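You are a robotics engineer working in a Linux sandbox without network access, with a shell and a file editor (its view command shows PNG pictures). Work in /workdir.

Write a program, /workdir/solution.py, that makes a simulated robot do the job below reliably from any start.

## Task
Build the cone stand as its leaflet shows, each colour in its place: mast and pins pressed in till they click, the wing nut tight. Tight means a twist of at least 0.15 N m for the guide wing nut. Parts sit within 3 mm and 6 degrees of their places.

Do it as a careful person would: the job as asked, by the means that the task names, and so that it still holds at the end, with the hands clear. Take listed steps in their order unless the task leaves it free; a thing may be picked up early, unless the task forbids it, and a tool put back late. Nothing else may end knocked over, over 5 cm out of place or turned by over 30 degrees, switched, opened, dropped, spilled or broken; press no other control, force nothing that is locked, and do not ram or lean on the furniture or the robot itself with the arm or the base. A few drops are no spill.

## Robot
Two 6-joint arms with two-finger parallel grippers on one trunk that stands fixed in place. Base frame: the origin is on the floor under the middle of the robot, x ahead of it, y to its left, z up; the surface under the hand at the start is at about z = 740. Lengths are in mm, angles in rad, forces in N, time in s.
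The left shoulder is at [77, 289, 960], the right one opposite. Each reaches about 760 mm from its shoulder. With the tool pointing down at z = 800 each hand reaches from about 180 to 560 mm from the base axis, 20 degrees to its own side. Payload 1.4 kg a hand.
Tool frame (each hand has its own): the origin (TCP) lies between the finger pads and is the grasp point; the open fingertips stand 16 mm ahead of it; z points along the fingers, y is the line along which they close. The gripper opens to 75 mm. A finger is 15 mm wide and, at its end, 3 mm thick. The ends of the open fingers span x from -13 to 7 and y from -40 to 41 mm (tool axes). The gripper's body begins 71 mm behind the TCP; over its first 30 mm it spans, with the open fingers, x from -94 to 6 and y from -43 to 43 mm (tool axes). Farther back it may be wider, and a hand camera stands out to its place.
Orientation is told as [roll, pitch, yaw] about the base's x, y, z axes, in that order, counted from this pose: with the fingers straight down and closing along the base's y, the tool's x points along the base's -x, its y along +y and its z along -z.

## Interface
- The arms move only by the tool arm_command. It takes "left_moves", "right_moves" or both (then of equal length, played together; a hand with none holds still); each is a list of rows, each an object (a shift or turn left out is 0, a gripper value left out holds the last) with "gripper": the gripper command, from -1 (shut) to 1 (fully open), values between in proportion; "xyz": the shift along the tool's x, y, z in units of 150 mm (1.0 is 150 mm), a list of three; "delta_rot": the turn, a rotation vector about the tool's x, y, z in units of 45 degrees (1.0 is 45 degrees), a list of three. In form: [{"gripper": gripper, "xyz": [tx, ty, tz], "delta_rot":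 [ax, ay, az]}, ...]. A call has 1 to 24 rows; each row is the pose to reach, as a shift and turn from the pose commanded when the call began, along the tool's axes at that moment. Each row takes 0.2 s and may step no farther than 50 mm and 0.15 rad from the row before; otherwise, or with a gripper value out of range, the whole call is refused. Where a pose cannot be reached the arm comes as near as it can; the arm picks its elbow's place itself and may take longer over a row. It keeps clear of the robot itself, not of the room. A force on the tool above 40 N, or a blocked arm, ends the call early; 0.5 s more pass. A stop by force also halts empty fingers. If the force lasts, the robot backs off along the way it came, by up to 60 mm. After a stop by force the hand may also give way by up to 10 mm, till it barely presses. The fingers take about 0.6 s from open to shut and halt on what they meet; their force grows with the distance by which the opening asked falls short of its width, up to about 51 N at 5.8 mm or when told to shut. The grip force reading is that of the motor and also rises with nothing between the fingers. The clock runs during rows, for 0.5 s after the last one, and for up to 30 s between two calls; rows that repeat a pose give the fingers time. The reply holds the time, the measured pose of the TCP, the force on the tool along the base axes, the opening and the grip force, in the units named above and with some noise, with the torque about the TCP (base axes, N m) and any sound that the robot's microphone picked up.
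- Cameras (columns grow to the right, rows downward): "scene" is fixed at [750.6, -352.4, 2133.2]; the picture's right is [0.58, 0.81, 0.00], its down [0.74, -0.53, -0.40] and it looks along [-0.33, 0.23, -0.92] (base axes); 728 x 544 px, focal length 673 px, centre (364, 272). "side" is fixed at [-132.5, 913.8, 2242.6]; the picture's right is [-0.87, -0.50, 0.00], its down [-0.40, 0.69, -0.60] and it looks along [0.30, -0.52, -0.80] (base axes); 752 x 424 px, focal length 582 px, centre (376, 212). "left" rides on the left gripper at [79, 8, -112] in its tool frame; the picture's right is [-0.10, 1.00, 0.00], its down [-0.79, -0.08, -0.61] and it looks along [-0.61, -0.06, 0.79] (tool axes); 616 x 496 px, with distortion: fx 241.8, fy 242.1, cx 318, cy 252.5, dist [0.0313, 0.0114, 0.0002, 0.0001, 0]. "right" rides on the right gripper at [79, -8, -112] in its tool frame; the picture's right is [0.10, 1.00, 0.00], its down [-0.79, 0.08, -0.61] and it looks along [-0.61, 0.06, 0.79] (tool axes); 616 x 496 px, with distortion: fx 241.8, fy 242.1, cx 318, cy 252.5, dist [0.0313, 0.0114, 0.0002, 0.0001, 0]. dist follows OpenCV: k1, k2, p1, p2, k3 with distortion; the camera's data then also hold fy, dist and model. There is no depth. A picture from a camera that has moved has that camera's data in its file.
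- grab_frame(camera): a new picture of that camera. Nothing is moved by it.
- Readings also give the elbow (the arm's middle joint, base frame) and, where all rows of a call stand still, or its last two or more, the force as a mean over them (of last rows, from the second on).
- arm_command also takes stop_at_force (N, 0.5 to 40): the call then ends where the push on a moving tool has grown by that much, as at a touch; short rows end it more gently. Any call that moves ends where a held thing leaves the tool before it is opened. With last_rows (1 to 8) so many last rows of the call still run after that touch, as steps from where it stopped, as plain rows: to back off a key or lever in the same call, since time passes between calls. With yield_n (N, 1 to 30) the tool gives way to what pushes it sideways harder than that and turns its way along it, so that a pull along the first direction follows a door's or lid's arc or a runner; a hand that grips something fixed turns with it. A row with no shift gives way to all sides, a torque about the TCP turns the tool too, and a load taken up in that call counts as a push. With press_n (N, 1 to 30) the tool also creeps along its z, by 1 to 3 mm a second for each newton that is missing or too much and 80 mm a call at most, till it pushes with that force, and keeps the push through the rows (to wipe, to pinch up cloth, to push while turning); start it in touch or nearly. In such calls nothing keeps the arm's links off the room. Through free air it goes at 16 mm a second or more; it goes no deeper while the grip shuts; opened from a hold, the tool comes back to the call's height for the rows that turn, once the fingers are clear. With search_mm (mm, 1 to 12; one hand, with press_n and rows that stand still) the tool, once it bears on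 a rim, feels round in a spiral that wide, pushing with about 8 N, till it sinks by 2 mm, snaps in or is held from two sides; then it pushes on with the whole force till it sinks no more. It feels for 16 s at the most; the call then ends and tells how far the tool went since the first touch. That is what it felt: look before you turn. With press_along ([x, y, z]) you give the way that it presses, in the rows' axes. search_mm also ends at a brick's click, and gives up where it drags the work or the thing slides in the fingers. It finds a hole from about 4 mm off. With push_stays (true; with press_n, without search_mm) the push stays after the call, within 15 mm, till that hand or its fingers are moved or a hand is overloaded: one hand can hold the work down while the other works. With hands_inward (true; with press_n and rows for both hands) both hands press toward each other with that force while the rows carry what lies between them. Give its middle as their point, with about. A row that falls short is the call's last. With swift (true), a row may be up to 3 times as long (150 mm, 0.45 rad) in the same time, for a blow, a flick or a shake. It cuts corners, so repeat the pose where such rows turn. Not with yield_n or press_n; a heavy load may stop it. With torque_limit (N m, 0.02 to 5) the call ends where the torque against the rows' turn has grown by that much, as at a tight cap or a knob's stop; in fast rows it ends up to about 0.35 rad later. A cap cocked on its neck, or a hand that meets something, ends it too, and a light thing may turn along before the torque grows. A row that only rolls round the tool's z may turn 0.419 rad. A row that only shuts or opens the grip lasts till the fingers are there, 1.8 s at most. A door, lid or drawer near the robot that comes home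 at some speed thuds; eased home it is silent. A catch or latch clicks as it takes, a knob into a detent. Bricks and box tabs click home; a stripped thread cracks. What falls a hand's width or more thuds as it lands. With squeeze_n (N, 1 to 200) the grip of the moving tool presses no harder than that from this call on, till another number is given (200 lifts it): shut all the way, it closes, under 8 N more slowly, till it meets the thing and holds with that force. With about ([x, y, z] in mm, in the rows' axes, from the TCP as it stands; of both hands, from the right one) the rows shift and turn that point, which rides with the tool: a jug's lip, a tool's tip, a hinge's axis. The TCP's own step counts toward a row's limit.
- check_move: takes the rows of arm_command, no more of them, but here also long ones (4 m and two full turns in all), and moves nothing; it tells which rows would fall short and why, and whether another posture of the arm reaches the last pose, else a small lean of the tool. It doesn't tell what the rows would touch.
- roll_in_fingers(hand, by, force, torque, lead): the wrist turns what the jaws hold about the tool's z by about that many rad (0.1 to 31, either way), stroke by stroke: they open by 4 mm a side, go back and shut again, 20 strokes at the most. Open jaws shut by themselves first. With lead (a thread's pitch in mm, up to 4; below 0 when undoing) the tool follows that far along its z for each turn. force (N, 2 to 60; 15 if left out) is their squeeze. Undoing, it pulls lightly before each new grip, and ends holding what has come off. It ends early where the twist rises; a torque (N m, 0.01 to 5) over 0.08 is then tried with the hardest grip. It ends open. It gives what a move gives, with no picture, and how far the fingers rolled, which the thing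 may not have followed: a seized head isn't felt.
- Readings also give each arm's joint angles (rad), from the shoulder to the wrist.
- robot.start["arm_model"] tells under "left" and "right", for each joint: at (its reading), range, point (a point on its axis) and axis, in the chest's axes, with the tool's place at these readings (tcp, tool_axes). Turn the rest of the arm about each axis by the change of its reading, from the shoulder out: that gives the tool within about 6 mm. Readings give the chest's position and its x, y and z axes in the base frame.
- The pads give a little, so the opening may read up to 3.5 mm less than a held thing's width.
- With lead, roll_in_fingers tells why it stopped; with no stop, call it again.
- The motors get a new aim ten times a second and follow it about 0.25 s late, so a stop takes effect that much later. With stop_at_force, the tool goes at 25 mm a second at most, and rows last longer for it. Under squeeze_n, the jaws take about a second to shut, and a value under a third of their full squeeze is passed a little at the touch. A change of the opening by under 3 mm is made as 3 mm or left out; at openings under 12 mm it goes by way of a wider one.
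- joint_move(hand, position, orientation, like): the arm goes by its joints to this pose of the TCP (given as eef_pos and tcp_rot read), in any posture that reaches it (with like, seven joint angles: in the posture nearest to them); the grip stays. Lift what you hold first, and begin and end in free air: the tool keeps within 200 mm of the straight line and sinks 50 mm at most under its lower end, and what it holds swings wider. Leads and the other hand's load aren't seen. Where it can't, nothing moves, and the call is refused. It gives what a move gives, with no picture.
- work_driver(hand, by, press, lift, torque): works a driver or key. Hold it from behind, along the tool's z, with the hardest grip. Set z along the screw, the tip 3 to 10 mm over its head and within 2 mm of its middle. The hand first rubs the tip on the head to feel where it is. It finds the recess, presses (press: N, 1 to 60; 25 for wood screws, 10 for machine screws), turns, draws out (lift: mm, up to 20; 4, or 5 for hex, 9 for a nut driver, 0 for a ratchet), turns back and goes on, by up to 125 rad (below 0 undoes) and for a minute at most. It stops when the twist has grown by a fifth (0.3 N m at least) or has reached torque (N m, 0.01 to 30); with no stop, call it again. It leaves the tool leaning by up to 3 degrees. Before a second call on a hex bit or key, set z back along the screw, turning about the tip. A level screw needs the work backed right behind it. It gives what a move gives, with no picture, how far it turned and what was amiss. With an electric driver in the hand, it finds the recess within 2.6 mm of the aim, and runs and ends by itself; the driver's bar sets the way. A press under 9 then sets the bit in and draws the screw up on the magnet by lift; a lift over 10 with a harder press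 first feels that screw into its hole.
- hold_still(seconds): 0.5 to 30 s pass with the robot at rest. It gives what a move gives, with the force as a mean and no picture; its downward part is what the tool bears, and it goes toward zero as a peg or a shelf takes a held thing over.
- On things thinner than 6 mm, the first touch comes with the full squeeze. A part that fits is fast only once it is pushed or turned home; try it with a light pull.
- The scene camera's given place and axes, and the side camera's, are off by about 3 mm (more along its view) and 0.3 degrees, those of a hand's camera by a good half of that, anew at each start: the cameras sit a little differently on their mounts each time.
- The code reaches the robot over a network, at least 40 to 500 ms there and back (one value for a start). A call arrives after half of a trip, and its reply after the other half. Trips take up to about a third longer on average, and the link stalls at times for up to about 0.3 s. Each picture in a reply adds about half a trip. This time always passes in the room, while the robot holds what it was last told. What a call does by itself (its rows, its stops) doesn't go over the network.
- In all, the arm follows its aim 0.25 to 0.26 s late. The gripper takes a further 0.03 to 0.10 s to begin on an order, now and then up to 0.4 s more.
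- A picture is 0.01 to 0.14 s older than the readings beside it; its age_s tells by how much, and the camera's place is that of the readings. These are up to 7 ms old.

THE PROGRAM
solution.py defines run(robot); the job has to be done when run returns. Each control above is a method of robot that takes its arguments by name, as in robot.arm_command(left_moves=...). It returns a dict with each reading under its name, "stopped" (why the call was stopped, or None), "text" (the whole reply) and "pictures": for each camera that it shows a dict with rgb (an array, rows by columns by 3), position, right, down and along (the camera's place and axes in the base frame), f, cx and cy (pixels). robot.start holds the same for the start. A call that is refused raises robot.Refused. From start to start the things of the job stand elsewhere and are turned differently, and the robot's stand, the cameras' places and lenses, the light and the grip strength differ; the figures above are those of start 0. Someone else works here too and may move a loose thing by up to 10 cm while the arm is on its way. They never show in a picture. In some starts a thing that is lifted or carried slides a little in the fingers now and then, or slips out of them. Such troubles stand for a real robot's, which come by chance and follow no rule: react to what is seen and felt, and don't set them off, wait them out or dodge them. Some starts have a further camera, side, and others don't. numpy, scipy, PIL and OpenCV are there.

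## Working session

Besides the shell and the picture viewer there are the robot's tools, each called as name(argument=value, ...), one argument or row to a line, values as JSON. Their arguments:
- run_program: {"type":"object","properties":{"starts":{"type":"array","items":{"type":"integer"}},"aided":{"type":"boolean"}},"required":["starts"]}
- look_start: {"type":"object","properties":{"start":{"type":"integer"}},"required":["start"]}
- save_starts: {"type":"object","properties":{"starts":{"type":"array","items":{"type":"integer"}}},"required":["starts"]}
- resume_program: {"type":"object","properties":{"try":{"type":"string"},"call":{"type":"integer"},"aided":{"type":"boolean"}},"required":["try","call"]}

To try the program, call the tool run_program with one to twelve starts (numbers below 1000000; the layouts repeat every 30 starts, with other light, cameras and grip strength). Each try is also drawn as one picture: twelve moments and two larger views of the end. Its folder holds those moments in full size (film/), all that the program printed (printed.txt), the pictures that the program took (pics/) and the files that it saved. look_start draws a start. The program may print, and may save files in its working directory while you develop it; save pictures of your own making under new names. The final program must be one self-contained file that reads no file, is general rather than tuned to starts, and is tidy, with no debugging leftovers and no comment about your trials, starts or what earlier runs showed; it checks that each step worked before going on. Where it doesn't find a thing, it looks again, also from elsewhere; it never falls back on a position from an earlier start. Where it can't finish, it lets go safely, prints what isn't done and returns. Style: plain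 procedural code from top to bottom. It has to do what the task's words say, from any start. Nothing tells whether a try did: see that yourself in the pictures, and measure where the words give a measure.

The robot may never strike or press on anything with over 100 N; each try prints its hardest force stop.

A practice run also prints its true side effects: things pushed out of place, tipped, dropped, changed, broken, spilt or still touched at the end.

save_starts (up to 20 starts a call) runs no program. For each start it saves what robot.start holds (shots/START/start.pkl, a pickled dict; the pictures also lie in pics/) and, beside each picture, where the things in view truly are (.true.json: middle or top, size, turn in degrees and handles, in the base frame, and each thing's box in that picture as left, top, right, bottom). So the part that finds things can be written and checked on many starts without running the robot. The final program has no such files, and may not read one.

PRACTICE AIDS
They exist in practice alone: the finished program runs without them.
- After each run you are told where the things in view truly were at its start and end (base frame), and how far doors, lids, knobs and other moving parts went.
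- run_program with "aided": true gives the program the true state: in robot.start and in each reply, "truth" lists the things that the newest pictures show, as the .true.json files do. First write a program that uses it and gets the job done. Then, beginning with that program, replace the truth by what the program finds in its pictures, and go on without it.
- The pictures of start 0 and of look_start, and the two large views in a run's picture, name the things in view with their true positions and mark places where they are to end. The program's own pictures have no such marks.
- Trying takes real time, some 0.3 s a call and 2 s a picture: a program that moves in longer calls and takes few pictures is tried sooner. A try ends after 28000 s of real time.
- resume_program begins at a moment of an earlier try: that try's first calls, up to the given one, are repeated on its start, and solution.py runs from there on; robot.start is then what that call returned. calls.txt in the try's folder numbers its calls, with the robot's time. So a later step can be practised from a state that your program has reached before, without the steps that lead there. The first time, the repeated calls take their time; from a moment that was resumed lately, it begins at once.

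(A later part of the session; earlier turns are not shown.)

run_program(
  starts=[94,101,102,103,105,106,109,111,114,117,119,99],
)

```text
start 94: the program ran to its end; ended at 1661 s after 607 calls; force stops 0; side effects: none; picture: runs/039_start94/film.png
truly, at the start (base frame, mm): stand base middle [579.0, -135.0, 762.0], turned -89.0 degrees; cone dish middle [378.0, 108.0, 748.0], turned -111.0 degrees; felt pad middle [460.0, -344.0, 760.0], turned -179.0 degrees; cone holder middle [342.0, -365.0, 773.0], turned 98.0 degrees; topstitch cone middle [526.0, 200.0, 798.0], turned -38.0 degrees; cone dish middle [518.0, 87.0, 748.0], turned -179.0 degrees; felt pad middle [461.0, -416.0, 760.0], turned -179.0 degrees; cone holder middle [528.0, -400.0, 773.0], turned 3.0 degrees; topstitch cone middle [699.0, 236.0, 798.0], turned -16.0 degrees; cone dish middle [630.0, 90.0, 748.0], turned 175.0 degrees; felt pad middle [463.0, -488.0, 760.0], turned -179.0 degrees; cone holder middle [505.0, -570.0, 765.0], turned -155.0 degrees; topstitch cone middle [337.0, 242.0, 798.0], turned -15.0 degrees; mast collar middle [391.0, -300.0, 752.0], turned 50.0 degrees; thread guide middle [430.0, -144.0, 758.0], turned -93.0 degrees; brass washer middle [381.0, -417.0, 758.0], turned -179.0 degrees
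truly, at the end (base frame, mm): stand base middle [640.0, -218.0, 762.0], turned -118.0 degrees; cone dish middle [378.0, 108.0, 748.0], turned -111.0 degrees; felt pad middle [460.0, -379.0, 760.0], turned 177.0 degrees; cone holder middle [342.0, -390.0, 773.0], turned 93.0 degrees; topstitch cone middle [526.0, 200.0, 798.0], turned -38.0 degrees; cone dish middle [518.0, 87.0, 748.0], turned -179.0 degrees; felt pad middle [457.0, -451.0, 760.0], turned 177.0 degrees; cone holder middle [538.0, -397.0, 773.0], turned -16.0 degrees; topstitch cone middle [699.0, 236.0, 798.0], turned -16.0 degrees; cone dish middle [630.0, 90.0, 748.0], turned 175.0 degrees; felt pad middle [454.0, -523.0, 760.0], turned 177.0 degrees; cone holder middle [504.0, -564.0, 766.0], turned -177.0 degrees; topstitch cone middle [337.0, 242.0, 798.0], turned -15.0 degrees; mast collar middle [390.0, -301.0, 747.0], turned 50.0 degrees; thread guide middle [429.0, -144.0, 758.0], turned -94.0 degrees; cone pin middle [624.0, -391.0, 798.0], turned 179.0 degrees
mast: the mast does not click
mast: the mast is not where it was
mast: the mast is not where it was
mast: the mast was missed by the fingers
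mast: the mast was missed by the fingers
mast: no mast is to be seen
mast: no mast is to be seen
mast: no mast is to be seen
Not done: the mast is not in its place, and the steps after it are left out.

start 101: the program ran to its end; ended at 3509 s after 1456 calls; force stops 1, the hardest at 40 N; side effects: none; picture: runs/039_start101/film.png
truly, at the start (base frame, mm): stand base middle [426.0, 81.0, 762.0], turned -90.0 degrees; cone dish middle [235.0, 289.0, 748.0], turned 118.0 degrees; felt pad middle [315.0, -113.0, 760.0], turned 180.0 degrees; cone holder middle [239.0, -241.0, 773.0], turned -17.0 degrees; topstitch cone middle [352.0, 449.0, 798.0], turned -1.0 degrees; cone dish middle [353.0, 349.0, 748.0], turned -177.0 degrees; felt pad middle [315.0, -185.0, 760.0], turned 180.0 degrees; cone holder middle [593.0, -233.0, 765.0], turned 154.0 degrees; topstitch cone middle [497.0, 460.0, 798.0], turned 94.0 degrees; cone dish middle [470.0, 338.0, 748.0], turned -175.0 degrees; felt pad middle [315.0, -257.0, 760.0], turned 180.0 degrees; cone holder middle [561.0, -156.0, 765.0], turned 25.0 degrees; topstitch cone middle [222.0, 461.0, 798.0], turned -59.0 degrees; mast collar middle [211.0, -139.0, 755.0], turned -67.0 degrees; thread guide middle [289.0, 64.0, 758.0], turned -92.0 degrees; brass washer middle [235.0, -185.0, 758.0], turned 180.0 degrees
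truly, at the end (base frame, mm): stand base middle [426.0, 81.0, 762.0], turned -90.0 degrees; cone dish middle [397.0, -14.0, 776.0], turned 83.0 degrees; felt pad middle [397.0, 176.0, 774.0], turned -133.0 degrees; cone holder middle [395.0, 176.0, 809.0], turned 47.0 degrees; topstitch cone middle [394.0, 177.0, 834.0], turned -59.0 degrees; cone dish middle [396.0, 81.0, 776.0], turned 163.0 degrees; felt pad middle [396.0, 82.0, 774.0], turned 152.0 degrees; cone holder middle [397.0, -14.0, 809.0], turned -176.0 degrees; topstitch cone middle [395.0, 80.0, 834.0], turned 49.0 degrees; cone dish middle [396.0, 176.0, 776.0], turned 175.0 degrees; felt pad middle [396.0, -15.0, 774.0], turned -112.0 degrees; cone holder middle [396.0, 81.0, 809.0], turned 61.0 degrees; topstitch cone middle [399.0, -13.0, 835.0], turned 159.0 degrees; mast collar middle [471.0, 81.0, 792.0], turned 92.0 degrees; thread guide middle [435.0, 81.0, 970.0], turned -89.0 degrees; brass washer middle [471.0, 81.0, 981.0], turned -86.0 degrees
white: the white cone stands off the middle
nut: no nut is to be seen
nut: no nut is to be seen
nut: no nut is to be seen
nut: no nut is to be seen
nut: no nut is to be seen
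nut: no nut is to be seen
nut: no nut is to be seen
nut: no way to take the nut to its place
Not done: the nut is not in its place, and the steps after it are left out.

start 102: the program ran to its end; ended at 2261 s after 1153 calls; force stops 0; side effects: none; picture: runs/039_start102/film.png
truly, at the start (base frame, mm): stand base middle [582.0, -109.0, 762.0], turned -96.0 degrees; cone dish middle [355.0, 131.0, 748.0], turned 4.0 degrees; felt pad middle [463.0, -319.0, 760.0], turned 177.0 degrees; cone holder middle [555.0, -386.0, 773.0], turned -66.0 degrees; topstitch cone middle [482.0, 254.0, 798.0], turned -80.0 degrees; cone dish middle [496.0, 116.0, 748.0], turned 172.0 degrees; felt pad middle [459.0, -391.0, 760.0], turned 177.0 degrees; cone holder middle [474.0, -546.0, 765.0], turned 4.0 degrees; topstitch cone middle [691.0, 239.0, 798.0], turned 170.0 degrees; cone dish middle [611.0, 120.0, 748.0], turned -173.0 degrees; felt pad middle [455.0, -463.0, 760.0], turned 177.0 degrees; cone holder middle [715.0, -412.0, 765.0], turned -16.0 degrees; topstitch cone middle [365.0, 264.0, 798.0], turned 11.0 degrees; mast collar middle [433.0, 34.0, 747.0], turned -109.0 degrees; thread guide middle [426.0, -126.0, 754.0], turned -93.0 degrees; brass washer middle [379.0, -387.0, 758.0], turned 177.0 degrees
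truly, at the end (base frame, mm): stand base middle [582.0, -109.0, 762.0], turned -96.0 degrees; cone dish middle [561.0, -11.0, 776.0], turned -32.0 degrees; felt pad middle [562.0, -11.0, 774.0], turned -155.0 degrees; cone holder middle [552.0, -106.0, 809.0], turned -39.0 degrees; topstitch cone middle [562.0, -11.0, 835.0], turned -148.0 degrees; cone dish middle [552.0, -106.0, 776.0], turned 152.0 degrees; felt pad middle [552.0, -104.0, 774.0], turned -151.0 degrees; cone holder middle [561.0, -11.0, 809.0], turned 63.0 degrees; topstitch cone middle [550.0, -104.0, 835.0], turned 145.0 degrees; cone dish middle [543.0, -201.0, 776.0], turned 151.0 degrees; felt pad middle [545.0, -200.0, 774.0], turned -155.0 degrees; cone holder middle [544.0, -201.0, 809.0], turned 12.0 degrees; topstitch cone middle [359.0, 265.0, 798.0], turned 12.0 degrees; mast collar middle [626.0, -114.0, 792.0], turned -95.0 degrees; thread guide middle [426.0, -126.0, 755.0], turned -93.0 degrees; cone pin middle [561.0, -12.0, 797.0], turned -155.0 degrees
pin: the pin is not where it was
blue: the blue cone stands off the middle
blue: the blue cone stands off the middle
blue: the blue has left the fingers
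white: the white has left the fingers
white: no white is to be seen
white: no white is to be seen
white: no white is to be seen
white: no white is to be seen
white: no white is to be seen
white: no white is to be seen
white: no white is to be seen
Not done: the white is not in its place, and the steps after it are left out.

start 103: the program ran to its end; ended at 1135 s after 432 calls; force stops 0; side effects: none; picture: runs/039_start103/film.png
truly, at the start (base frame, mm): stand base middle [532.0, -41.0, 762.0], turned -88.0 degrees; cone dish middle [332.0, 140.0, 748.0], turned -81.0 degrees; felt pad middle [415.0, -263.0, 760.0], turned 180.0 degrees; cone holder middle [491.0, -489.0, 765.0], turned -155.0 degrees; topstitch cone middle [641.0, 302.0, 798.0], turned 167.0 degrees; cone dish middle [457.0, 170.0, 748.0], turned -180.0 degrees; felt pad middle [415.0, -335.0, 760.0], turned 180.0 degrees; cone holder middle [730.0, -344.0, 765.0], turned -61.0 degrees; topstitch cone middle [493.0, 285.0, 798.0], turned -169.0 degrees; cone dish middle [577.0, 174.0, 748.0], turned 177.0 degrees; felt pad middle [415.0, -407.0, 760.0], turned 180.0 degrees; cone holder middle [310.0, -471.0, 765.0], turned 9.0 degrees; topstitch cone middle [330.0, 277.0, 798.0], turned 106.0 degrees; mast collar middle [271.0, -358.0, 747.0], turned -36.0 degrees; thread guide middle [391.0, -49.0, 758.0], turned -89.0 degrees; brass washer middle [335.0, -335.0, 758.0], turned 180.0 degrees
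truly, at the end (base frame, mm): stand base middle [532.0, -41.0, 762.0], turned -88.0 degrees; cone dish middle [309.0, 159.0, 748.0], turned -83.0 degrees; felt pad middle [415.0, -263.0, 760.0], turned 180.0 degrees; cone holder middle [491.0, -489.0, 765.0], turned -155.0 degrees; topstitch cone middle [641.0, 302.0, 798.0], turned 167.0 degrees; cone dish middle [457.0, 170.0, 748.0], turned -180.0 degrees; felt pad middle [415.0, -335.0, 760.0], turned 180.0 degrees; cone holder middle [730.0, -344.0, 765.0], turned -61.0 degrees; topstitch cone middle [493.0, 285.0, 798.0], turned -169.0 degrees; cone dish middle [577.0, 174.0, 748.0], turned 177.0 degrees; felt pad middle [415.0, -407.0, 760.0], turned 180.0 degrees; cone holder middle [310.0, -471.0, 765.0], turned 9.0 degrees; topstitch cone middle [330.0, 277.0, 798.0], turned 106.0 degrees; mast collar middle [270.0, -348.0, 747.0], turned -18.0 degrees; thread guide middle [391.0, -49.0, 758.0], turned -89.0 degrees; brass washer middle [335.0, -335.0, 758.0], turned 180.0 degrees
collar: the collar is not where it was
collar: no collar is to be seen
collar: no collar is to be seen
collar: no collar is to be seen
collar: no collar is to be seen
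collar: no collar is to be seen
collar: no collar is to be seen
collar: no collar is to be seen
Not done: the collar is not in its place, and the steps after it are left out.

start 105: the program ran to its end; ended at 2151 s after 1286 calls; force stops 0; side effects: none; picture: runs/039_start105/film.png
truly, at the start (base frame, mm): stand base middle [434.0, -108.0, 762.0], turned -87.0 degrees; cone dish middle [249.0, 59.0, 748.0], turned -4.0 degrees; felt pad middle [315.0, -313.0, 760.0], turned 180.0 degrees; cone holder middle [241.0, -287.0, 773.0], turned -136.0 degrees; topstitch cone middle [414.0, 254.0, 798.0], turned 167.0 degrees; cone dish middle [355.0, 106.0, 748.0], turned 176.0 degrees; felt pad middle [315.0, -385.0, 760.0], turned 180.0 degrees; cone holder middle [402.0, -385.0, 773.0], turned 180.0 degrees; topstitch cone middle [529.0, 254.0, 798.0], turned 176.0 degrees; cone dish middle [500.0, 109.0, 748.0], turned -177.0 degrees; felt pad middle [315.0, -457.0, 760.0], turned 180.0 degrees; cone holder middle [654.0, -367.0, 765.0], turned 14.0 degrees; topstitch cone middle [253.0, 209.0, 798.0], turned -156.0 degrees; mast collar middle [217.0, -521.0, 747.0], turned 135.0 degrees; thread guide middle [281.0, -115.0, 758.0], turned -86.0 degrees; brass washer middle [235.0, -385.0, 758.0], turned 180.0 degrees
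truly, at the end (base frame, mm): stand base middle [434.0, -108.0, 762.0], turned -87.0 degrees; cone dish middle [405.0, -110.0, 776.0], turned -44.0 degrees; felt pad middle [412.0, -204.0, 774.0], turned 121.0 degrees; cone holder middle [405.0, -109.0, 809.0], turned -65.0 degrees; topstitch cone middle [397.0, -12.0, 834.0], turned 109.0 degrees; cone dish middle [410.0, -204.0, 776.0], turned 147.0 degrees; felt pad middle [405.0, -109.0, 774.0], turned 140.0 degrees; cone holder middle [398.0, -14.0, 809.0], turned -112.0 degrees; topstitch cone middle [407.0, -108.0, 834.0], turned 86.0 degrees; cone dish middle [399.0, -14.0, 776.0], turned 168.0 degrees; felt pad middle [398.0, -14.0, 774.0], turned -86.0 degrees; cone holder middle [410.0, -205.0, 809.0], turned -8.0 degrees; topstitch cone middle [409.0, -206.0, 834.0], turned 144.0 degrees; mast collar middle [480.0, -105.0, 792.0], turned -87.0 degrees; thread guide middle [444.0, -108.0, 973.0], turned -86.0 degrees; brass washer middle [480.0, -106.0, 980.0], turned -89.0 degrees
pad: the pad was missed by the fingers
holder: the right arm is held up
blue: the blue cone stands off the middle
blue: the blue cone stands off the middle
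white: the white is not where it was
guide: the guide does not go into its place
nut: no free way for the right arm
nut: no free way for the right arm
nut: no free way for the right arm
nut: no free way for the right arm
The cone stand is built.

start 106: the program ran to its end; ended at 2319 s after 1199 calls; force stops 0; side effects: none; picture: runs/039_start106/film.png
truly, at the start (base frame, mm): stand base middle [485.0, 61.0, 762.0], turned -93.0 degrees; cone dish middle [279.0, 251.0, 748.0], turned 174.0 degrees; felt pad middle [365.0, -163.0, 760.0], turned 180.0 degrees; cone holder middle [705.0, -329.0, 765.0], turned 114.0 degrees; topstitch cone middle [445.0, 412.0, 798.0], turned -59.0 degrees; cone dish middle [400.0, 297.0, 748.0], turned -172.0 degrees; felt pad middle [365.0, -235.0, 760.0], turned 180.0 degrees; cone holder middle [565.0, -376.0, 765.0], turned -180.0 degrees; topstitch cone middle [603.0, 398.0, 798.0], turned -47.0 degrees; cone dish middle [531.0, 286.0, 748.0], turned -176.0 degrees; felt pad middle [365.0, -307.0, 760.0], turned 180.0 degrees; cone holder middle [251.0, -363.0, 765.0], turned 34.0 degrees; topstitch cone middle [312.0, 410.0, 798.0], turned 33.0 degrees; mast collar middle [350.0, -92.0, 747.0], turned 157.0 degrees; thread guide middle [317.0, 54.0, 758.0], turned -89.0 degrees; brass washer middle [285.0, -235.0, 758.0], turned 180.0 degrees
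truly, at the end (base frame, mm): 
washer: the washer has left the fingers
washer: the washer has left the fingers
washer: the washer has left the fingers
washer: no washer is to be seen
washer: no washer is to be seen
washer: no washer is to be seen
washer: no washer is to be seen
washer: no washer is to be seen
Not done: the washer is not in its place, and the steps after it are left out.

start 109: the program ran to its end; ended at 2136 s after 1086 calls; force stops 0; side effects: none; picture: runs/039_start109/film.png
truly, at the start (base frame, mm): stand base middle [488.0, -63.0, 762.0], turned -90.0 degrees; cone dish middle [281.0, 149.0, 748.0], turned 51.0 degrees; felt pad middle [365.0, -263.0, 760.0], turned -180.0 degrees; cone holder middle [708.0, -352.0, 765.0], turned -63.0 degrees; topstitch cone middle [383.0, 280.0, 798.0], turned -165.0 degrees; cone dish middle [416.0, 162.0, 748.0], turned -179.0 degrees; felt pad middle [365.0, -335.0, 760.0], turned -180.0 degrees; cone holder middle [463.0, -285.0, 773.0], turned -88.0 degrees; topstitch cone middle [540.0, 288.0, 798.0], turned -124.0 degrees; cone dish middle [521.0, 180.0, 748.0], turned 180.0 degrees; felt pad middle [365.0, -407.0, 760.0], turned -180.0 degrees; cone holder middle [656.0, -278.0, 765.0], turned -66.0 degrees; topstitch cone middle [271.0, 304.0, 798.0], turned 62.0 degrees; mast collar middle [613.0, -406.0, 747.0], turned -171.0 degrees; thread guide middle [338.0, -53.0, 758.0], turned -89.0 degrees; brass washer middle [285.0, -335.0, 758.0], turned 180.0 degrees
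truly, at the end (base frame, mm): stand base middle [488.0, -63.0, 762.0], turned -90.0 degrees; cone dish middle [458.0, -63.0, 776.0], turned 8.0 degrees; felt pad middle [460.0, 31.0, 774.0], turned -136.0 degrees; cone holder middle [457.0, -158.0, 809.0], turned -42.0 degrees; topstitch cone middle [456.0, 34.0, 834.0], turned 170.0 degrees; cone dish middle [459.0, 32.0, 776.0], turned 174.0 degrees; felt pad middle [457.0, -62.0, 774.0], turned -122.0 degrees; cone holder middle [458.0, 32.0, 809.0], turned -42.0 degrees; topstitch cone middle [458.0, -60.0, 834.0], turned -165.0 degrees; cone dish middle [457.0, -158.0, 776.0], turned 133.0 degrees; felt pad middle [458.0, -158.0, 774.0], turned -162.0 degrees; cone holder middle [458.0, -63.0, 809.0], turned -42.0 degrees; topstitch cone middle [457.0, -159.0, 834.0], turned 3.0 degrees; mast collar middle [533.0, -63.0, 792.0], turned -91.0 degrees; thread guide middle [497.0, -63.0, 973.0], turned -91.0 degrees; brass washer middle [533.0, -64.0, 980.0], turned -146.0 degrees
pad: the right arm is held up
pad: the pad has not come to rest in its place
nut: the nut was missed by the fingers
The cone stand is built.

start 111: the program ran to its end; ended at 870 s after 582 calls; force stops 0; side effects: none; picture: runs/039_start111/film.png
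truly, at the start (base frame, mm): stand base middle [537.0, 124.0, 762.0], turned -90.0 degrees; cone dish middle [344.0, 349.0, 748.0], turned -10.0 degrees; felt pad middle [410.0, -105.0, 760.0], turned -180.0 degrees; cone holder middle [681.0, -146.0, 765.0], turned 9.0 degrees; topstitch cone middle [400.0, 474.0, 798.0], turned 40.0 degrees; cone dish middle [453.0, 330.0, 748.0], turned 180.0 degrees; felt pad middle [411.0, -177.0, 760.0], turned -180.0 degrees; cone holder middle [492.0, -149.0, 773.0], turned -153.0 degrees; topstitch cone middle [600.0, 454.0, 798.0], turned -163.0 degrees; cone dish middle [585.0, 330.0, 748.0], turned 178.0 degrees; felt pad middle [412.0, -249.0, 760.0], turned -180.0 degrees; cone holder middle [526.0, -265.0, 773.0], turned -81.0 degrees; topstitch cone middle [297.0, 467.0, 798.0], turned 149.0 degrees; mast collar middle [296.0, -272.0, 755.0], turned 86.0 degrees; thread guide middle [382.0, 80.0, 758.0], turned -96.0 degrees; brass washer middle [331.0, -178.0, 758.0], turned -180.0 degrees
truly, at the end (base frame, mm): stand base middle [537.0, 124.0, 762.0], turned -90.0 degrees; cone dish middle [508.0, 29.0, 776.0], turned -73.0 degrees; felt pad middle [509.0, 218.0, 774.0], turned -150.0 degrees; cone holder middle [509.0, 30.0, 809.0], turned 14.0 degrees; topstitch cone middle [584.0, 392.0, 765.0], turned -92.0 degrees; cone dish middle [507.0, 218.0, 776.0], turned 165.0 degrees; felt pad middle [508.0, 122.0, 774.0], turned -166.0 degrees; cone holder middle [508.0, 219.0, 809.0], turned -121.0 degrees; topstitch cone middle [602.0, 454.0, 798.0], turned -159.0 degrees; cone dish middle [507.0, 123.0, 776.0], turned 163.0 degrees; felt pad middle [507.0, 29.0, 774.0], turned -144.0 degrees; cone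 holder middle [508.0, 124.0, 809.0], turned -51.0 degrees; topstitch cone middle [297.0, 467.0, 798.0], turned 149.0 degrees; mast collar middle [583.0, 123.0, 792.0], turned -180.0 degrees; thread guide middle [382.0, 80.0, 758.0], turned -96.0 degrees; brass washer middle [331.0, -178.0, 758.0], turned -180.0 degrees
collar: the collar has moved
gold: the gold has left the fingers
gold: no way to take the gold to its place
gold: no way to take the gold to its place
gold: no way to take the gold to its place
gold: no way to take the gold to its place
gold: no way to take the gold to its place
gold: no way to take the gold to its place
gold: no way to take the gold to its place
Not done: the gold is not in its place, and the steps after it are left out.

start 114: the program ran to its end; ended at 1750 s after 986 calls; force stops 0; side effects: none; picture: runs/039_start114/film.png
truly, at the start (base frame, mm): stand base middle [494.0, -105.0, 762.0], turned -92.0 degrees; cone dish middle [303.0, 88.0, 748.0], turned -112.0 degrees; felt pad middle [365.0, -313.0, 760.0], turned -180.0 degrees; cone holder middle [480.0, -523.0, 765.0], turned 77.0 degrees; topstitch cone middle [333.0, 261.0, 798.0], turned 172.0 degrees; cone dish middle [437.0, 128.0, 748.0], turned 81.0 degrees; felt pad middle [365.0, -385.0, 760.0], turned -180.0 degrees; cone holder middle [652.0, -479.0, 765.0], turned -66.0 degrees; topstitch cone middle [474.0, 274.0, 798.0], turned 173.0 degrees; cone dish middle [583.0, 220.0, 748.0], turned -12.0 degrees; felt pad middle [365.0, -457.0, 760.0], turned -180.0 degrees; cone holder middle [472.0, -387.0, 773.0], turned 85.0 degrees; topstitch cone middle [249.0, 230.0, 798.0], turned 172.0 degrees; mast collar middle [599.0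, -384.0, 747.0], turned -177.0 degrees; thread guide middle [334.0, -104.0, 763.0], turned 89.0 degrees; brass washer middle [285.0, -385.0, 758.0], turned 180.0 degrees
truly, at the end (base frame, mm): stand base middle [494.0, -105.0, 762.0], turned -92.0 degrees; cone dish middle [467.0, -9.0, 776.0], turned -141.0 degrees; felt pad middle [463.0, -199.0, 774.0], turned -122.0 degrees; cone holder middle [464.0, -104.0, 809.0], turned 125.0 degrees; topstitch cone middle [465.0, -8.0, 834.0], turned 136.0 degrees; cone dish middle [465.0, -104.0, 776.0], turned 58.0 degrees; felt pad middle [466.0, -104.0, 774.0], turned -78.0 degrees; cone holder middle [462.0, -199.0, 809.0], turned -36.0 degrees; topstitch cone middle [464.0, -103.0, 834.0], turned 124.0 degrees; cone dish middle [462.0, -199.0, 776.0], turned -67.0 degrees; felt pad middle [468.0, -9.0, 774.0], turned -108.0 degrees; cone holder middle [467.0, -9.0, 809.0], turned 145.0 degrees; topstitch cone middle [464.0, -198.0, 834.0], turned 107.0 degrees; mast collar middle [539.0, -106.0, 792.0], turned -92.0 degrees; thread guide middle [503.0, -105.0, 973.0], turned -92.0 degrees; brass washer middle [539.0, -107.0, 980.0], turned -131.0 degrees
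guide: the guide is not where it was
The cone stand is built.

start 117: the program ran to its end; ended at 1793 s after 1061 calls; force stops 0; side effects: none; picture: runs/039_start117/film.png
truly, at the start (base frame, mm): stand base middle [439.0, -96.0, 762.0], turned -89.0 degrees; cone dish middle [227.0, 140.0, 748.0], turned 164.0 degrees; felt pad middle [315.0, -313.0, 760.0], turned 180.0 degrees; cone holder middle [220.0, -264.0, 770.0], turned 176.0 degrees; topstitch cone middle [423.0, 241.0, 798.0], turned 158.0 degrees; cone dish middle [354.0, 118.0, 748.0], turned -173.0 degrees; felt pad middle [315.0, -385.0, 760.0], turned 180.0 degrees; cone holder middle [401.0, -451.0, 773.0], turned 91.0 degrees; topstitch cone middle [607.0, 214.0, 798.0], turned 171.0 degrees; cone dish middle [471.0, 118.0, 748.0], turned -169.0 degrees; felt pad middle [315.0, -457.0, 760.0], turned 180.0 degrees; cone holder middle [428.0, -517.0, 765.0], turned -90.0 degrees; topstitch cone middle [267.0, 253.0, 798.0], turned 175.0 degrees; mast collar middle [296.0, -242.0, 747.0], turned 49.0 degrees; thread guide middle [300.0, -97.0, 753.0], turned -87.0 degrees; brass washer middle [235.0, -385.0, 758.0], turned 180.0 degrees
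truly, at the end (base frame, mm): stand base middle [439.0, -96.0, 762.0], turned -89.0 degrees; cone dish middle [411.0, -191.0, 776.0], turned 22.0 degrees; felt pad middle [408.0, -3.0, 774.0], turned -117.0 degrees; cone holder middle [412.0, -191.0, 809.0], turned 147.0 degrees; topstitch cone middle [405.0, -1.0, 834.0], turned 145.0 degrees; cone dish middle [408.0, -2.0, 776.0], turned 169.0 degrees; felt pad middle [410.0, -192.0, 774.0], turned 152.0 degrees; cone holder middle [407.0, -1.0, 809.0], turned 165.0 degrees; topstitch cone middle [410.0, -96.0, 834.0], turned 104.0 degrees; cone dish middle [409.0, -97.0, 776.0], turned 172.0 degrees; felt pad middle [409.0, -98.0, 774.0], turned 175.0 degrees; cone holder middle [409.0, -96.0, 809.0], turned -35.0 degrees; topstitch cone middle [413.0, -190.0, 834.0], turned 123.0 degrees; mast collar middle [484.0, -95.0, 792.0], turned 1.0 degrees; thread guide middle [448.0, -96.0, 973.0], turned -89.0 degrees; brass washer middle [485.0, -96.0, 980.0], turned -89.0 degrees
guide: the guide is not where it was
The cone stand is built.

start 119: the program ran to its end; ended at 498 s after 324 calls; force stops 0; side effects: none; picture: runs/039_start119/film.png
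truly, at the start (base frame, mm): stand base middle [534.0, -116.0, 762.0], turned -92.0 degrees; cone dish middle [403.0, 107.0, 748.0], turned -77.0 degrees; felt pad middle [415.0, -313.0, 760.0], turned 180.0 degrees; cone holder middle [687.0, -399.0, 765.0], turned 99.0 degrees; topstitch cone middle [461.0, 221.0, 798.0], turned 180.0 degrees; cone dish middle [758.0, 233.0, 748.0], turned -99.0 degrees; felt pad middle [415.0, -385.0, 760.0], turned 180.0 degrees; cone holder middle [315.0, -325.0, 773.0], turned 126.0 degrees; topstitch cone middle [546.0, 236.0, 798.0], turned -169.0 degrees; cone dish middle [548.0, 108.0, 748.0], turned 15.0 degrees; felt pad middle [415.0, -457.0, 760.0], turned 180.0 degrees; cone holder middle [513.0, -409.0, 773.0], turned -12.0 degrees; topstitch cone middle [332.0, 261.0, 798.0], turned 112.0 degrees; mast collar middle [545.0, -513.0, 747.0], turned -47.0 degrees; thread guide middle [382.0, -77.0, 758.0], turned -82.0 degrees; brass washer middle [335.0, -385.0, 758.0], turned 180.0 degrees
truly, at the end (base frame, mm): stand base middle [534.0, -116.0, 762.0], turned -92.0 degrees; cone dish middle [507.0, -20.0, 776.0], turned -93.0 degrees; felt pad middle [415.0, -313.0, 760.0], turned 180.0 degrees; cone holder middle [687.0, -399.0, 765.0], turned 99.0 degrees; topstitch cone middle [461.0, 221.0, 798.0], turned 180.0 degrees; cone dish middle [758.0, 233.0, 748.0], turned -99.0 degrees; felt pad middle [415.0, -385.0, 760.0], turned 180.0 degrees; cone holder middle [315.0, -325.0, 773.0], turned 126.0 degrees; topstitch cone middle [546.0, 236.0, 798.0], turned -169.0 degrees; cone dish middle [504.0, -115.0, 776.0], turned 9.0 degrees; felt pad middle [415.0, -457.0, 760.0], turned 180.0 degrees; cone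 holder middle [513.0, -409.0, 773.0], turned -12.0 degrees; topstitch cone middle [332.0, 261.0, 798.0], turned 112.0 degrees; mast collar middle [578.0, -117.0, 792.0], turned -1.0 degrees; thread guide middle [382.0, -77.0, 758.0], turned -82.0 degrees; brass washer middle [335.0, -385.0, 758.0], turned 180.0 degrees
dish: no way to take the dish to its place
dish: no way to take the dish to its place
dish: no way to take the dish to its place
dish: no way to take the dish to its place
dish: no way to take the dish to its place
dish: no way to take the dish to its place
dish: no way to take the dish to its place
dish: no way to take the dish to its place
Not done: the dish is not in its place, and the steps after it are left out.

start 99: the program ran to its end; ended at 1620 s after 908 calls; force stops 0; side effects: none; picture: runs/039_start99/film.png
truly, at the start (base frame, mm): stand base middle [489.0, 21.0, 762.0], turned -89.0 degrees; cone dish middle [281.0, 222.0, 748.0], turned -71.0 degrees; felt pad middle [365.0, -213.0, 760.0], turned -180.0 degrees; cone holder middle [433.0, -266.0, 773.0], turned 4.0 degrees; topstitch cone middle [427.0, 369.0, 798.0], turned 20.0 degrees; cone dish middle [402.0, 245.0, 748.0], turned -176.0 degrees; felt pad middle [365.0, -285.0, 760.0], turned -180.0 degrees; cone holder middle [639.0, -295.0, 765.0], turned -51.0 degrees; topstitch cone middle [622.0, 358.0, 798.0], turned -36.0 degrees; cone dish middle [517.0, 250.0, 748.0], turned 169.0 degrees; felt pad middle [365.0, -357.0, 760.0], turned -180.0 degrees; cone holder middle [505.0, -421.0, 765.0], turned -14.0 degrees; topstitch cone middle [274.0, 337.0, 798.0], turned -129.0 degrees; mast collar middle [310.0, -173.0, 752.0], turned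 179.0 degrees; thread guide middle [344.0, -1.0, 754.0], turned 96.0 degrees; brass washer middle [285.0, -285.0, 758.0], turned -180.0 degrees
truly, at the end (base frame, mm): stand base middle [489.0, 21.0, 762.0], turned -89.0 degrees; cone dish middle [460.0, -74.0, 776.0], turned -115.0 degrees; felt pad middle [458.0, 116.0, 774.0], turned -148.0 degrees; cone holder middle [458.0, 116.0, 809.0], turned 42.0 degrees; topstitch cone middle [456.0, 118.0, 834.0], turned -9.0 degrees; cone dish middle [458.0, 116.0, 776.0], turned 154.0 degrees; felt pad middle [458.0, 22.0, 774.0], turned -148.0 degrees; cone holder middle [460.0, -74.0, 809.0], turned -16.0 degrees; topstitch cone middle [458.0, 20.0, 834.0], turned -38.0 degrees; cone dish middle [459.0, 21.0, 776.0], turned 140.0 degrees; felt pad middle [363.0, -357.0, 760.0], turned 173.0 degrees; cone holder middle [459.0, 21.0, 809.0], turned 49.0 degrees; topstitch cone middle [461.0, -75.0, 829.0], turned -171.0 degrees; mast collar middle [534.0, 22.0, 792.0], turned 88.0 degrees; thread guide middle [498.0, 21.0, 970.0], turned -89.0 degrees; brass washer middle [534.0, 22.0, 981.0], turned -112.0 degrees
blue: the blue cone stands off the middle
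blue: the blue cone stands off the middle
blue: the blue cone stands off the middle
nut: the nut was missed by the fingers
nut: no way to take the nut to its place
nut: no way to take the nut to its place
nut: no way to take the nut to its place
nut: no way to take the nut to its place
nut: no way to take the nut to its place
nut: no way to take the nut to its place
nut: no way to take the nut to its place
Not done: the nut is not in its place, and the steps after it are left out.
```

```bash
cd /workdir
ls runs/039_start94 | grep -v "^o0\|^ck_" ; grep -n "STEP\|TROUBLE\|PLAN\|CHECKPOINT" runs/039_start94/log.txt | head -24 | cut -c1-150; for s in 94 101 102 103 105 106 109 111 114 117 119 99; do tail -1 runs/039_start$s/log.txt; done
```

```text
calls.txt
film
film.png
log.txt
pics
printed.txt
solution.py
tape.pkl
tape01.pkl
tape02.pkl
37:[20] CHECKPOINT survey cpu 23 wall 141 MB 256
38:[20] STEP mast
55:[33] PLAN mast right 36 2.0 [346.6 -94.6 762.9] [179.9 -29.9 -93.3]
94:[53] CHECKPOINT above mast cpu 27 wall 229 MB 256
110:[66] CHECKPOINT no click cpu 27 wall 290 MB 256
130:[80] CHECKPOINT no click cpu 28 wall 333 MB 256
150:[94] CHECKPOINT no click cpu 28 wall 375 MB 256
151:[94] TROUBLE the mast does not click
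152:[94] CHECKPOINT trouble cpu 28 wall 375 MB 256
154:[95] PLAN mast right 3 2.0 [ 615.9 -136.4  844.8] [178.5  60.  179. ]
197:[117] CHECKPOINT above mast cpu 29 wall 418 MB 256
217:[133] CHECKPOINT no click cpu 29 wall 485 MB 256
237:[147] CHECKPOINT no click cpu 30 wall 536 MB 256
241:[149] TROUBLE the mast is not where it was
242:[149] CHECKPOINT trouble cpu 30 wall 541 MB 256
294:[185] PLAN mast right 26 1.9 [ 638.9 -261.2  875.8] [169.   61.6 148.7]
298:[187] TROUBLE the mast is not where it was
299:[187] CHECKPOINT trouble cpu 45 wall 679 MB 256
414:[273] PLAN mast right 48 3.3 [ 378.7 -168.5  761.7] [174.7 -25.8  89.8]
429:[282] TROUBLE the mast was missed by the fingers
430:[282] CHECKPOINT trouble cpu 87 wall 1003 MB 256
479:[320] PLAN mast right 48 2.3 [ 381.7 -166.7  763.4] [175.1 -26.3  89.4]
494:[329] TROUBLE the mast was missed by the fingers
495:[329] CHECKPOINT trouble cpu 103 wall 1136 MB 256
[607] CHECKPOINT end cpu 209 wall 2159 MB 256
[1456] CHECKPOINT end cpu 629 wall 5950 MB 243
[1153] CHECKPOINT end cpu 241 wall 3965 MB 257
[432] CHECKPOINT end cpu 154 wall 1425 MB 241
[1286] CHECKPOINT end cpu 109 wall 7101 MB 258
[1199] CHECKPOINT end cpu 152 wall 3872 MB 241
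[1086] CHECKPOINT end cpu 116 wall 7189 MB 243
[582] CHECKPOINT end cpu 70 wall 1846 MB 257
[986] CHECKPOINT end cpu 102 wall 5742 MB 244
[1061] CHECKPOINT end cpu 112 wall 6807 MB 243
[324] CHECKPOINT end cpu 47 wall 969 MB 243
[908] CHECKPOINT end cpu 141 wall 3545 MB 242
```

```bash
cd /workdir && sed -n '55p;74,130p;197,241p' runs/039_start94/log.txt | grep -v "  off \|fit " | cut -c1-170
```

```text
[33] PLAN mast right 36 2.0 [346.6 -94.6 762.9] [179.9 -29.9 -93.3]
[45] in hand [-0.2 -0.1  1.5] [-0.   0.1  0.1] [1.67 0.37 1.02 0.17 0.65 0.76]
[45] rel [-10.24  -3.43  42.86] [2.04 1.07 1.67 0.26 0.7  0.82]
[46]     r 3  t 124.8 [616.0, -126.3, 954.0] F [-4.6, -2.0, -1.0] M [-0.1, 0.15, 0.0] w 9.5 51.0
[47]     r 2  t 126.2 [616.0, -126.2, 953.9] F [-4.7, -0.5, 0.1] M [-0.08, 0.17, 0.02] w 9.5 51.4
[48]     r 2  t 127.6 [616.2, -126.1, 953.9] F [-4.1, -1.3, 1.4] M [-0.11, 0.33, -0.04] w 9.5 50.7
[49] in hand [-0.2 -0.1  1.5] [0.  0.1 0.1] [1.76 0.36 1.05 0.16 0.69 0.76]
[49] rel [-2.47 -0.6  42.45] [2.14 1.09 1.74 0.25 0.74 0.82]
[50]     r 2  t 129.8 [616.3, -126.3, 953.4] F [-2.1, 0.3, 3.1] M [-0.14, 0.38, 0.04] w 9.5 51.7
[51]     r 2  t 131.2 [616.5, -125.9, 953.3] F [-1.3, 0.7, 3.1] M [-0.13, 0.52, 0.03] w 9.5 50.9
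[52]     r 2  t 132.6 [617.0, -125.9, 953.1] F [-2.9, -0.9, 3.7] M [-0.15, 0.54, 0.04] w 9.5 51.2
[53]     r 2  t 134.0 [617.1, -125.9, 953.0] F [-1.9, 0.2, 4.3] M [-0.08, 0.5, -0.03] w 9.5 51.0
[53] CHECKPOINT above mast cpu 27 wall 229 MB 256
[54]     r 3  t 135.6 [617.6, -126.0, 952.1] F [-4.0, -1.3, 5.2] M [-0.12, 0.53, 0.01] w 9.5 51.1
[55]     r 9  t 138.4 [610.1, -126.3, 918.4] F [1.3, 0.1, 2.8] M [0.16, -0.34, -0.01] w 9.5 51.1
[56]     r 7  t 140.8 [611.2, -127.1, 921.0] F [-1.6, -0.5, 0.4] M [-0.07, 0.01, -0.01] w 9.5 51.0
[56]    sink [-16.86  -3.03   6.67]
[57]     r 4  t 142.5 [616.9, -127.0, 919.7] F [-4.9, -0.5, 6.3] M [-0.08, 0.58, -0.1] w 9.5 50.7
[58]     r 9  t 145.3 [615.5, -125.8, 916.1] F [-4.0, -0.5, 8.9] M [-0.03, 0.19, 0.0] w 9.5 51.3
[59]     r 10  t 148.3 [616.6, -126.6, 920.7] F [-5.4, -1.9, 3.4] M [-0.14, 0.4, -0.02] w 9.5 51.0
[59]    sink [-1.61 -1.38  6.8 ]
[60]     r 14  t 152.1 [614.5, -125.5, 912.0] F [-0.8, 0.6, 12.6] M [-0.02, 0.11, -0.07] w 9.5 50.9
[61]     r 6  t 154.2 [614.4, -124.1, 908.9] F [-4.5, -1.1, 17.9] M [-0.05, 0.11, -0.1] w 9.5 50.9
[62]     r 6  t 156.4 [612.7, -123.6, 902.5] F [-2.0, -0.2, 22.9] M [-0.11, 0.14, -0.1] w 9.5 50.8
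[63]     r 6  t 159.1 [617.0, -124.4, 918.1] F [-10.1, -3.4, 8.7] M [-0.17, 0.52, -0.16] w 9.5 50.5 stopped in row 6 (right hand): the arm was blocked; the commanded pose
[64]     r 3  t 160.7 [617.2, -124.7, 919.2] F [-9.2, -2.9, 3.1] M [-0.05, -0.18, -0.05] w 9.5 50.8
[65]     r 1  t 162.1 [613.5, -123.9, 907.3] F [-2.4, -0.5, 1.4] M [-0.02, -0.06, -0.04] w 18.4 0.1
[66]     r 7  t 164.5 [577.1, -121.9, 909.6] F [4.2, 0.8, -1.5] M [0.0, -0.02, 0.05] w 18.4 0.0
[66] CHECKPOINT no click cpu 27 wall 290 MB 256
[67]     r 3  t 166.4 [582.8, -125.1, 941.6] F [-1.0, 0.4, -2.8] M [-0.02, -0.08, 0.05] w 28.4 0.1
[68] moved [ 0.7 -0.2 -0.9] [ 0.5  0.1 -0. ] [1.28 0.47 0.56 0.17 0.63 0.75]
[69]     r 4  t 169.0 [606.3, -128.8, 935.5] F [-8.3, -2.0, -0.2] M [0.02, 0.06, -0.01] w 28.4 0.1
[70] moved [ 0.2 -0.3 -0.2] [ 0.6  0.4 -0.1] [1.22 0.37 0.53 0.13 0.57 0.74]
[71]     r 3  t 171.4 [617.3, -127.3, 931.5] F [-5.3, -1.6, -0.6] M [0.01, -0.06, -0.03] w 28.4 0.0
[72]     r 2  t 172.8 [619.0, -128.6, 927.3] F [-5.2, -0.6, -0.3] M [0.02, -0.08, -0.03] w 28.4 0.1
[72] off [ 1.2 -0.5  0.7] [-0.   0.2 -0. ]
[73]     r 1 {'squeeze_n': 200} t 174.2 [619.2, -128.7, 927.0] F [-4.8, -0.9, -0.3] M [0.03, -0.16, -0.05] w 9.5 51.2
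[74]     r 13  t 177.8 [616.4, -126.2, 919.3] F [1.7, 1.6, 10.5] M [0.07, -0.23, 0.02] w 9.5 51.2
[75]     r 6  t 179.9 [615.3, -124.2, 916.3] F [0.6, 0.2, 14.8] M [0.04, -0.27, 0.04] w 9.5 50.8
[76]     r 6  t 182.1 [613.8, -123.4, 911.6] F [-2.4, -1.5, 18.1] M [0.07, -0.39, -0.01] w 9.5 51.2
[77]     r 6  t 184.8 [618.1, -125.1, 925.1] F [-8.1, -2.8, 5.1] M [-0.13, 0.36, -0.05] w 9.5 51.1 stopped in row 6 (right hand): the arm was blocked; the commanded pose 
[78]     r 3  t 186.3 [618.1, -125.0, 925.4] F [-8.5, -3.0, 3.3] M [-0.06, -0.03, -0.08] w 9.5 51.0
[79]     r 1  t 188.0 [614.6, -123.7, 915.0] F [-3.3, -1.6, -0.1] M [-0.01, -0.06, -0.01] w 18.4 0.1
[80]     r 7  t 190.4 [579.6, -122.2, 923.0] F [4.0, 1.7, -1.5] M [0.02, -0.05, 0.06] w 18.4 0.2
[80] CHECKPOINT no click cpu 28 wall 333 MB 256
[117] CHECKPOINT above mast cpu 29 wall 418 MB 256
[118]     r 3  t 249.9 [615.2, -127.4, 893.8] F [-1.2, 0.4, 1.9] M [-0.01, 0.06, -0.04] w 9.5 51.1
[119]     r 9  t 252.7 [608.9, -127.9, 874.4] F [-0.1, -0.6, 3.4] M [0.11, -0.27, -0.04] w 9.5 51.0
[120]     r 8  t 255.3 [609.7, -128.0, 878.1] F [-3.7, -1.5, -0.4] M [0.02, -0.07, 0.03] w 9.5 51.0
[120]    sink [-9.27 -1.36 17.79]
[121]     r 4  t 257.1 [613.3, -129.6, 875.8] F [-4.6, -0.4, 6.9] M [-0.07, 0.56, -0.02] w 9.5 51.1
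[122]     r 8  t 259.7 [610.0, -127.7, 862.7] F [1.1, 0.5, 3.8] M [0.11, -0.23, -0.02] w 9.5 51.1
[123]     r 9  t 262.5 [611.2, -127.0, 866.4] F [-1.5, -0.3, -1.5] M [0.0, -0.04, 0.02] w 9.5 51.1
[123]    sink [-5.45 -0.18  6.47]
[124]     r 3  t 264.1 [611.5, -127.5, 865.0] F [-3.1, -0.7, 4.9] M [-0.07, 0.4, 0.06] w 9.5 51.1
[125]     r 9  t 266.9 [610.3, -126.1, 861.5] F [-1.4, -0.1, 6.3] M [0.07, -0.13, 0.01] w 9.5 51.2
[126]     r 9  t 269.7 [611.3, -126.0, 866.0] F [-4.0, -1.2, 0.6] M [-0.04, 0.07, 0.0] w 9.5 51.4
[126]    sink [-5.68  0.23  5.43]
[127]     r 14  t 273.5 [608.5, -125.2, 857.7] F [-0.8, -0.8, 9.8] M [0.1, -0.24, 0.01] w 9.5 50.9
[128]     r 6  t 275.7 [608.4, -124.0, 854.8] F [-0.3, 0.1, 14.9] M [0.06, -0.21, -0.02] w 9.5 51.2
[129]     r 6  t 277.9 [606.8, -123.6, 849.9] F [-1.0, -0.1, 18.4] M [0.03, -0.22, -0.03] w 9.5 51.0
[130]     r 6  t 280.5 [611.1, -124.5, 863.8] F [-7.3, -2.5, 6.9] M [-0.12, 0.35, -0.02] w 9.5 50.8 stopped in row 6 (right hand): the arm was blocked; the commanded pose
[131]     r 3  t 282.1 [611.4, -124.2, 864.1] F [-7.9, -2.6, 4.1] M [-0.12, 0.06, -0.05] w 9.5 50.9
[132]     r 1  t 283.5 [607.6, -123.9, 851.0] F [-3.6, -1.3, 1.1] M [-0.05, -0.14, -0.02] w 18.4 0.0
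[133]     r 7  t 285.9 [570.8, -123.2, 855.4] F [3.5, 1.1, -1.5] M [-0.04, -0.01, 0.01] w 18.4 0.1
[133] CHECKPOINT no click cpu 29 wall 485 MB 256
[134]     r 4  t 287.9 [579.5, -127.2, 942.6] F [-2.6, -0.4, -3.4] M [0.04, -0.07, 0.05] w 28.4 0.1
[135] moved [ 0.2 -2.5  0.1] [-0.4 -0.   0.6] [1.25 0.46 0.54 0.16 0.64 0.72]
[136]     r 4  t 290.6 [604.7, -131.7, 935.7] F [-4.5, -0.9, 0.0] M [0.0, 0.01, -0.04] w 28.4 0.0
[137] moved [ 1.4 -2.6 -2.1] [-0.4 -0.7  0.6] [1.19 0.35 0.48 0.13 0.55 0.72]
[138]     r 2  t 292.7 [612.1, -132.5, 931.0] F [-5.6, -0.7, 0.2] M [0.0, 0.06, -0.01] w 28.4 0.0
[139]     r 2  t 294.1 [613.9, -131.7, 930.6] F [-4.9, -1.2, 0.4] M [-0.05, 0.07, 0.01] w 28.4 0.0
[139] off [-0.1  0.   0.1] [-0.1 -0.1  0.1]
[140]     r 1 {'squeeze_n': 200} t 295.5 [613.9, -131.7, 930.6] F [-3.5, -1.1, -0.2] M [-0.03, 0.06, -0.01] w 9.5 51.2
[141]     r 14  t 299.3 [611.1, -129.4, 922.5] F [-0.4, 0.0, 11.5] M [0.05, -0.07, -0.02] w 9.5 50.7
[142]     r 6  t 301.6 [610.7, -128.4, 919.4] F [-0.5, -0.8, 14.2] M [0.05, -0.3, 0.0] w 9.5 50.9
[143]     r 6  t 303.8 [609.4, -128.0, 914.6] F [-0.4, 0.1, 19.2] M [0.04, -0.3, 0.02] w 9.5 50.8
[144]     r 6  t 306.4 [614.6, -129.1, 928.3] F [-6.4, -2.3, 5.3] M [-0.15, 0.47, -0.03] w 9.5 50.7 stopped in row 6 (right hand): the arm was blocked; the commanded pose
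[145]     r 3  t 308.1 [614.6, -128.9, 928.6] F [-7.4, -2.8, 1.6] M [-0.05, -0.07, -0.01] w 9.2 50.9
[146]     r 1  t 309.4 [609.8, -130.5, 913.7] F [-0.3, -0.3, 0.1] M [-0.06, -0.05, -0.03] w 18.4 0.0
[147]     r 7  t 311.8 [572.0, -128.3, 918.0] F [5.0, 1.1, -0.1] M [0.01, -0.06, 0.08] w 18.4 0.0
[147] CHECKPOINT no click cpu 30 wall 536 MB 256
[148]     r 3  t 313.6 [579.8, -134.7, 947.1] F [2.0, 1.8, -0.3] M [-0.01, 0.06, -0.04] w 28.4 0.0
[149] moved [-0.5 -1.   0.7] [ 0.2  0.4 -0.3] [1.59 1.11 0.5  0.19 0.6  0.78]
[149] TROUBLE the mast is not where it was
```

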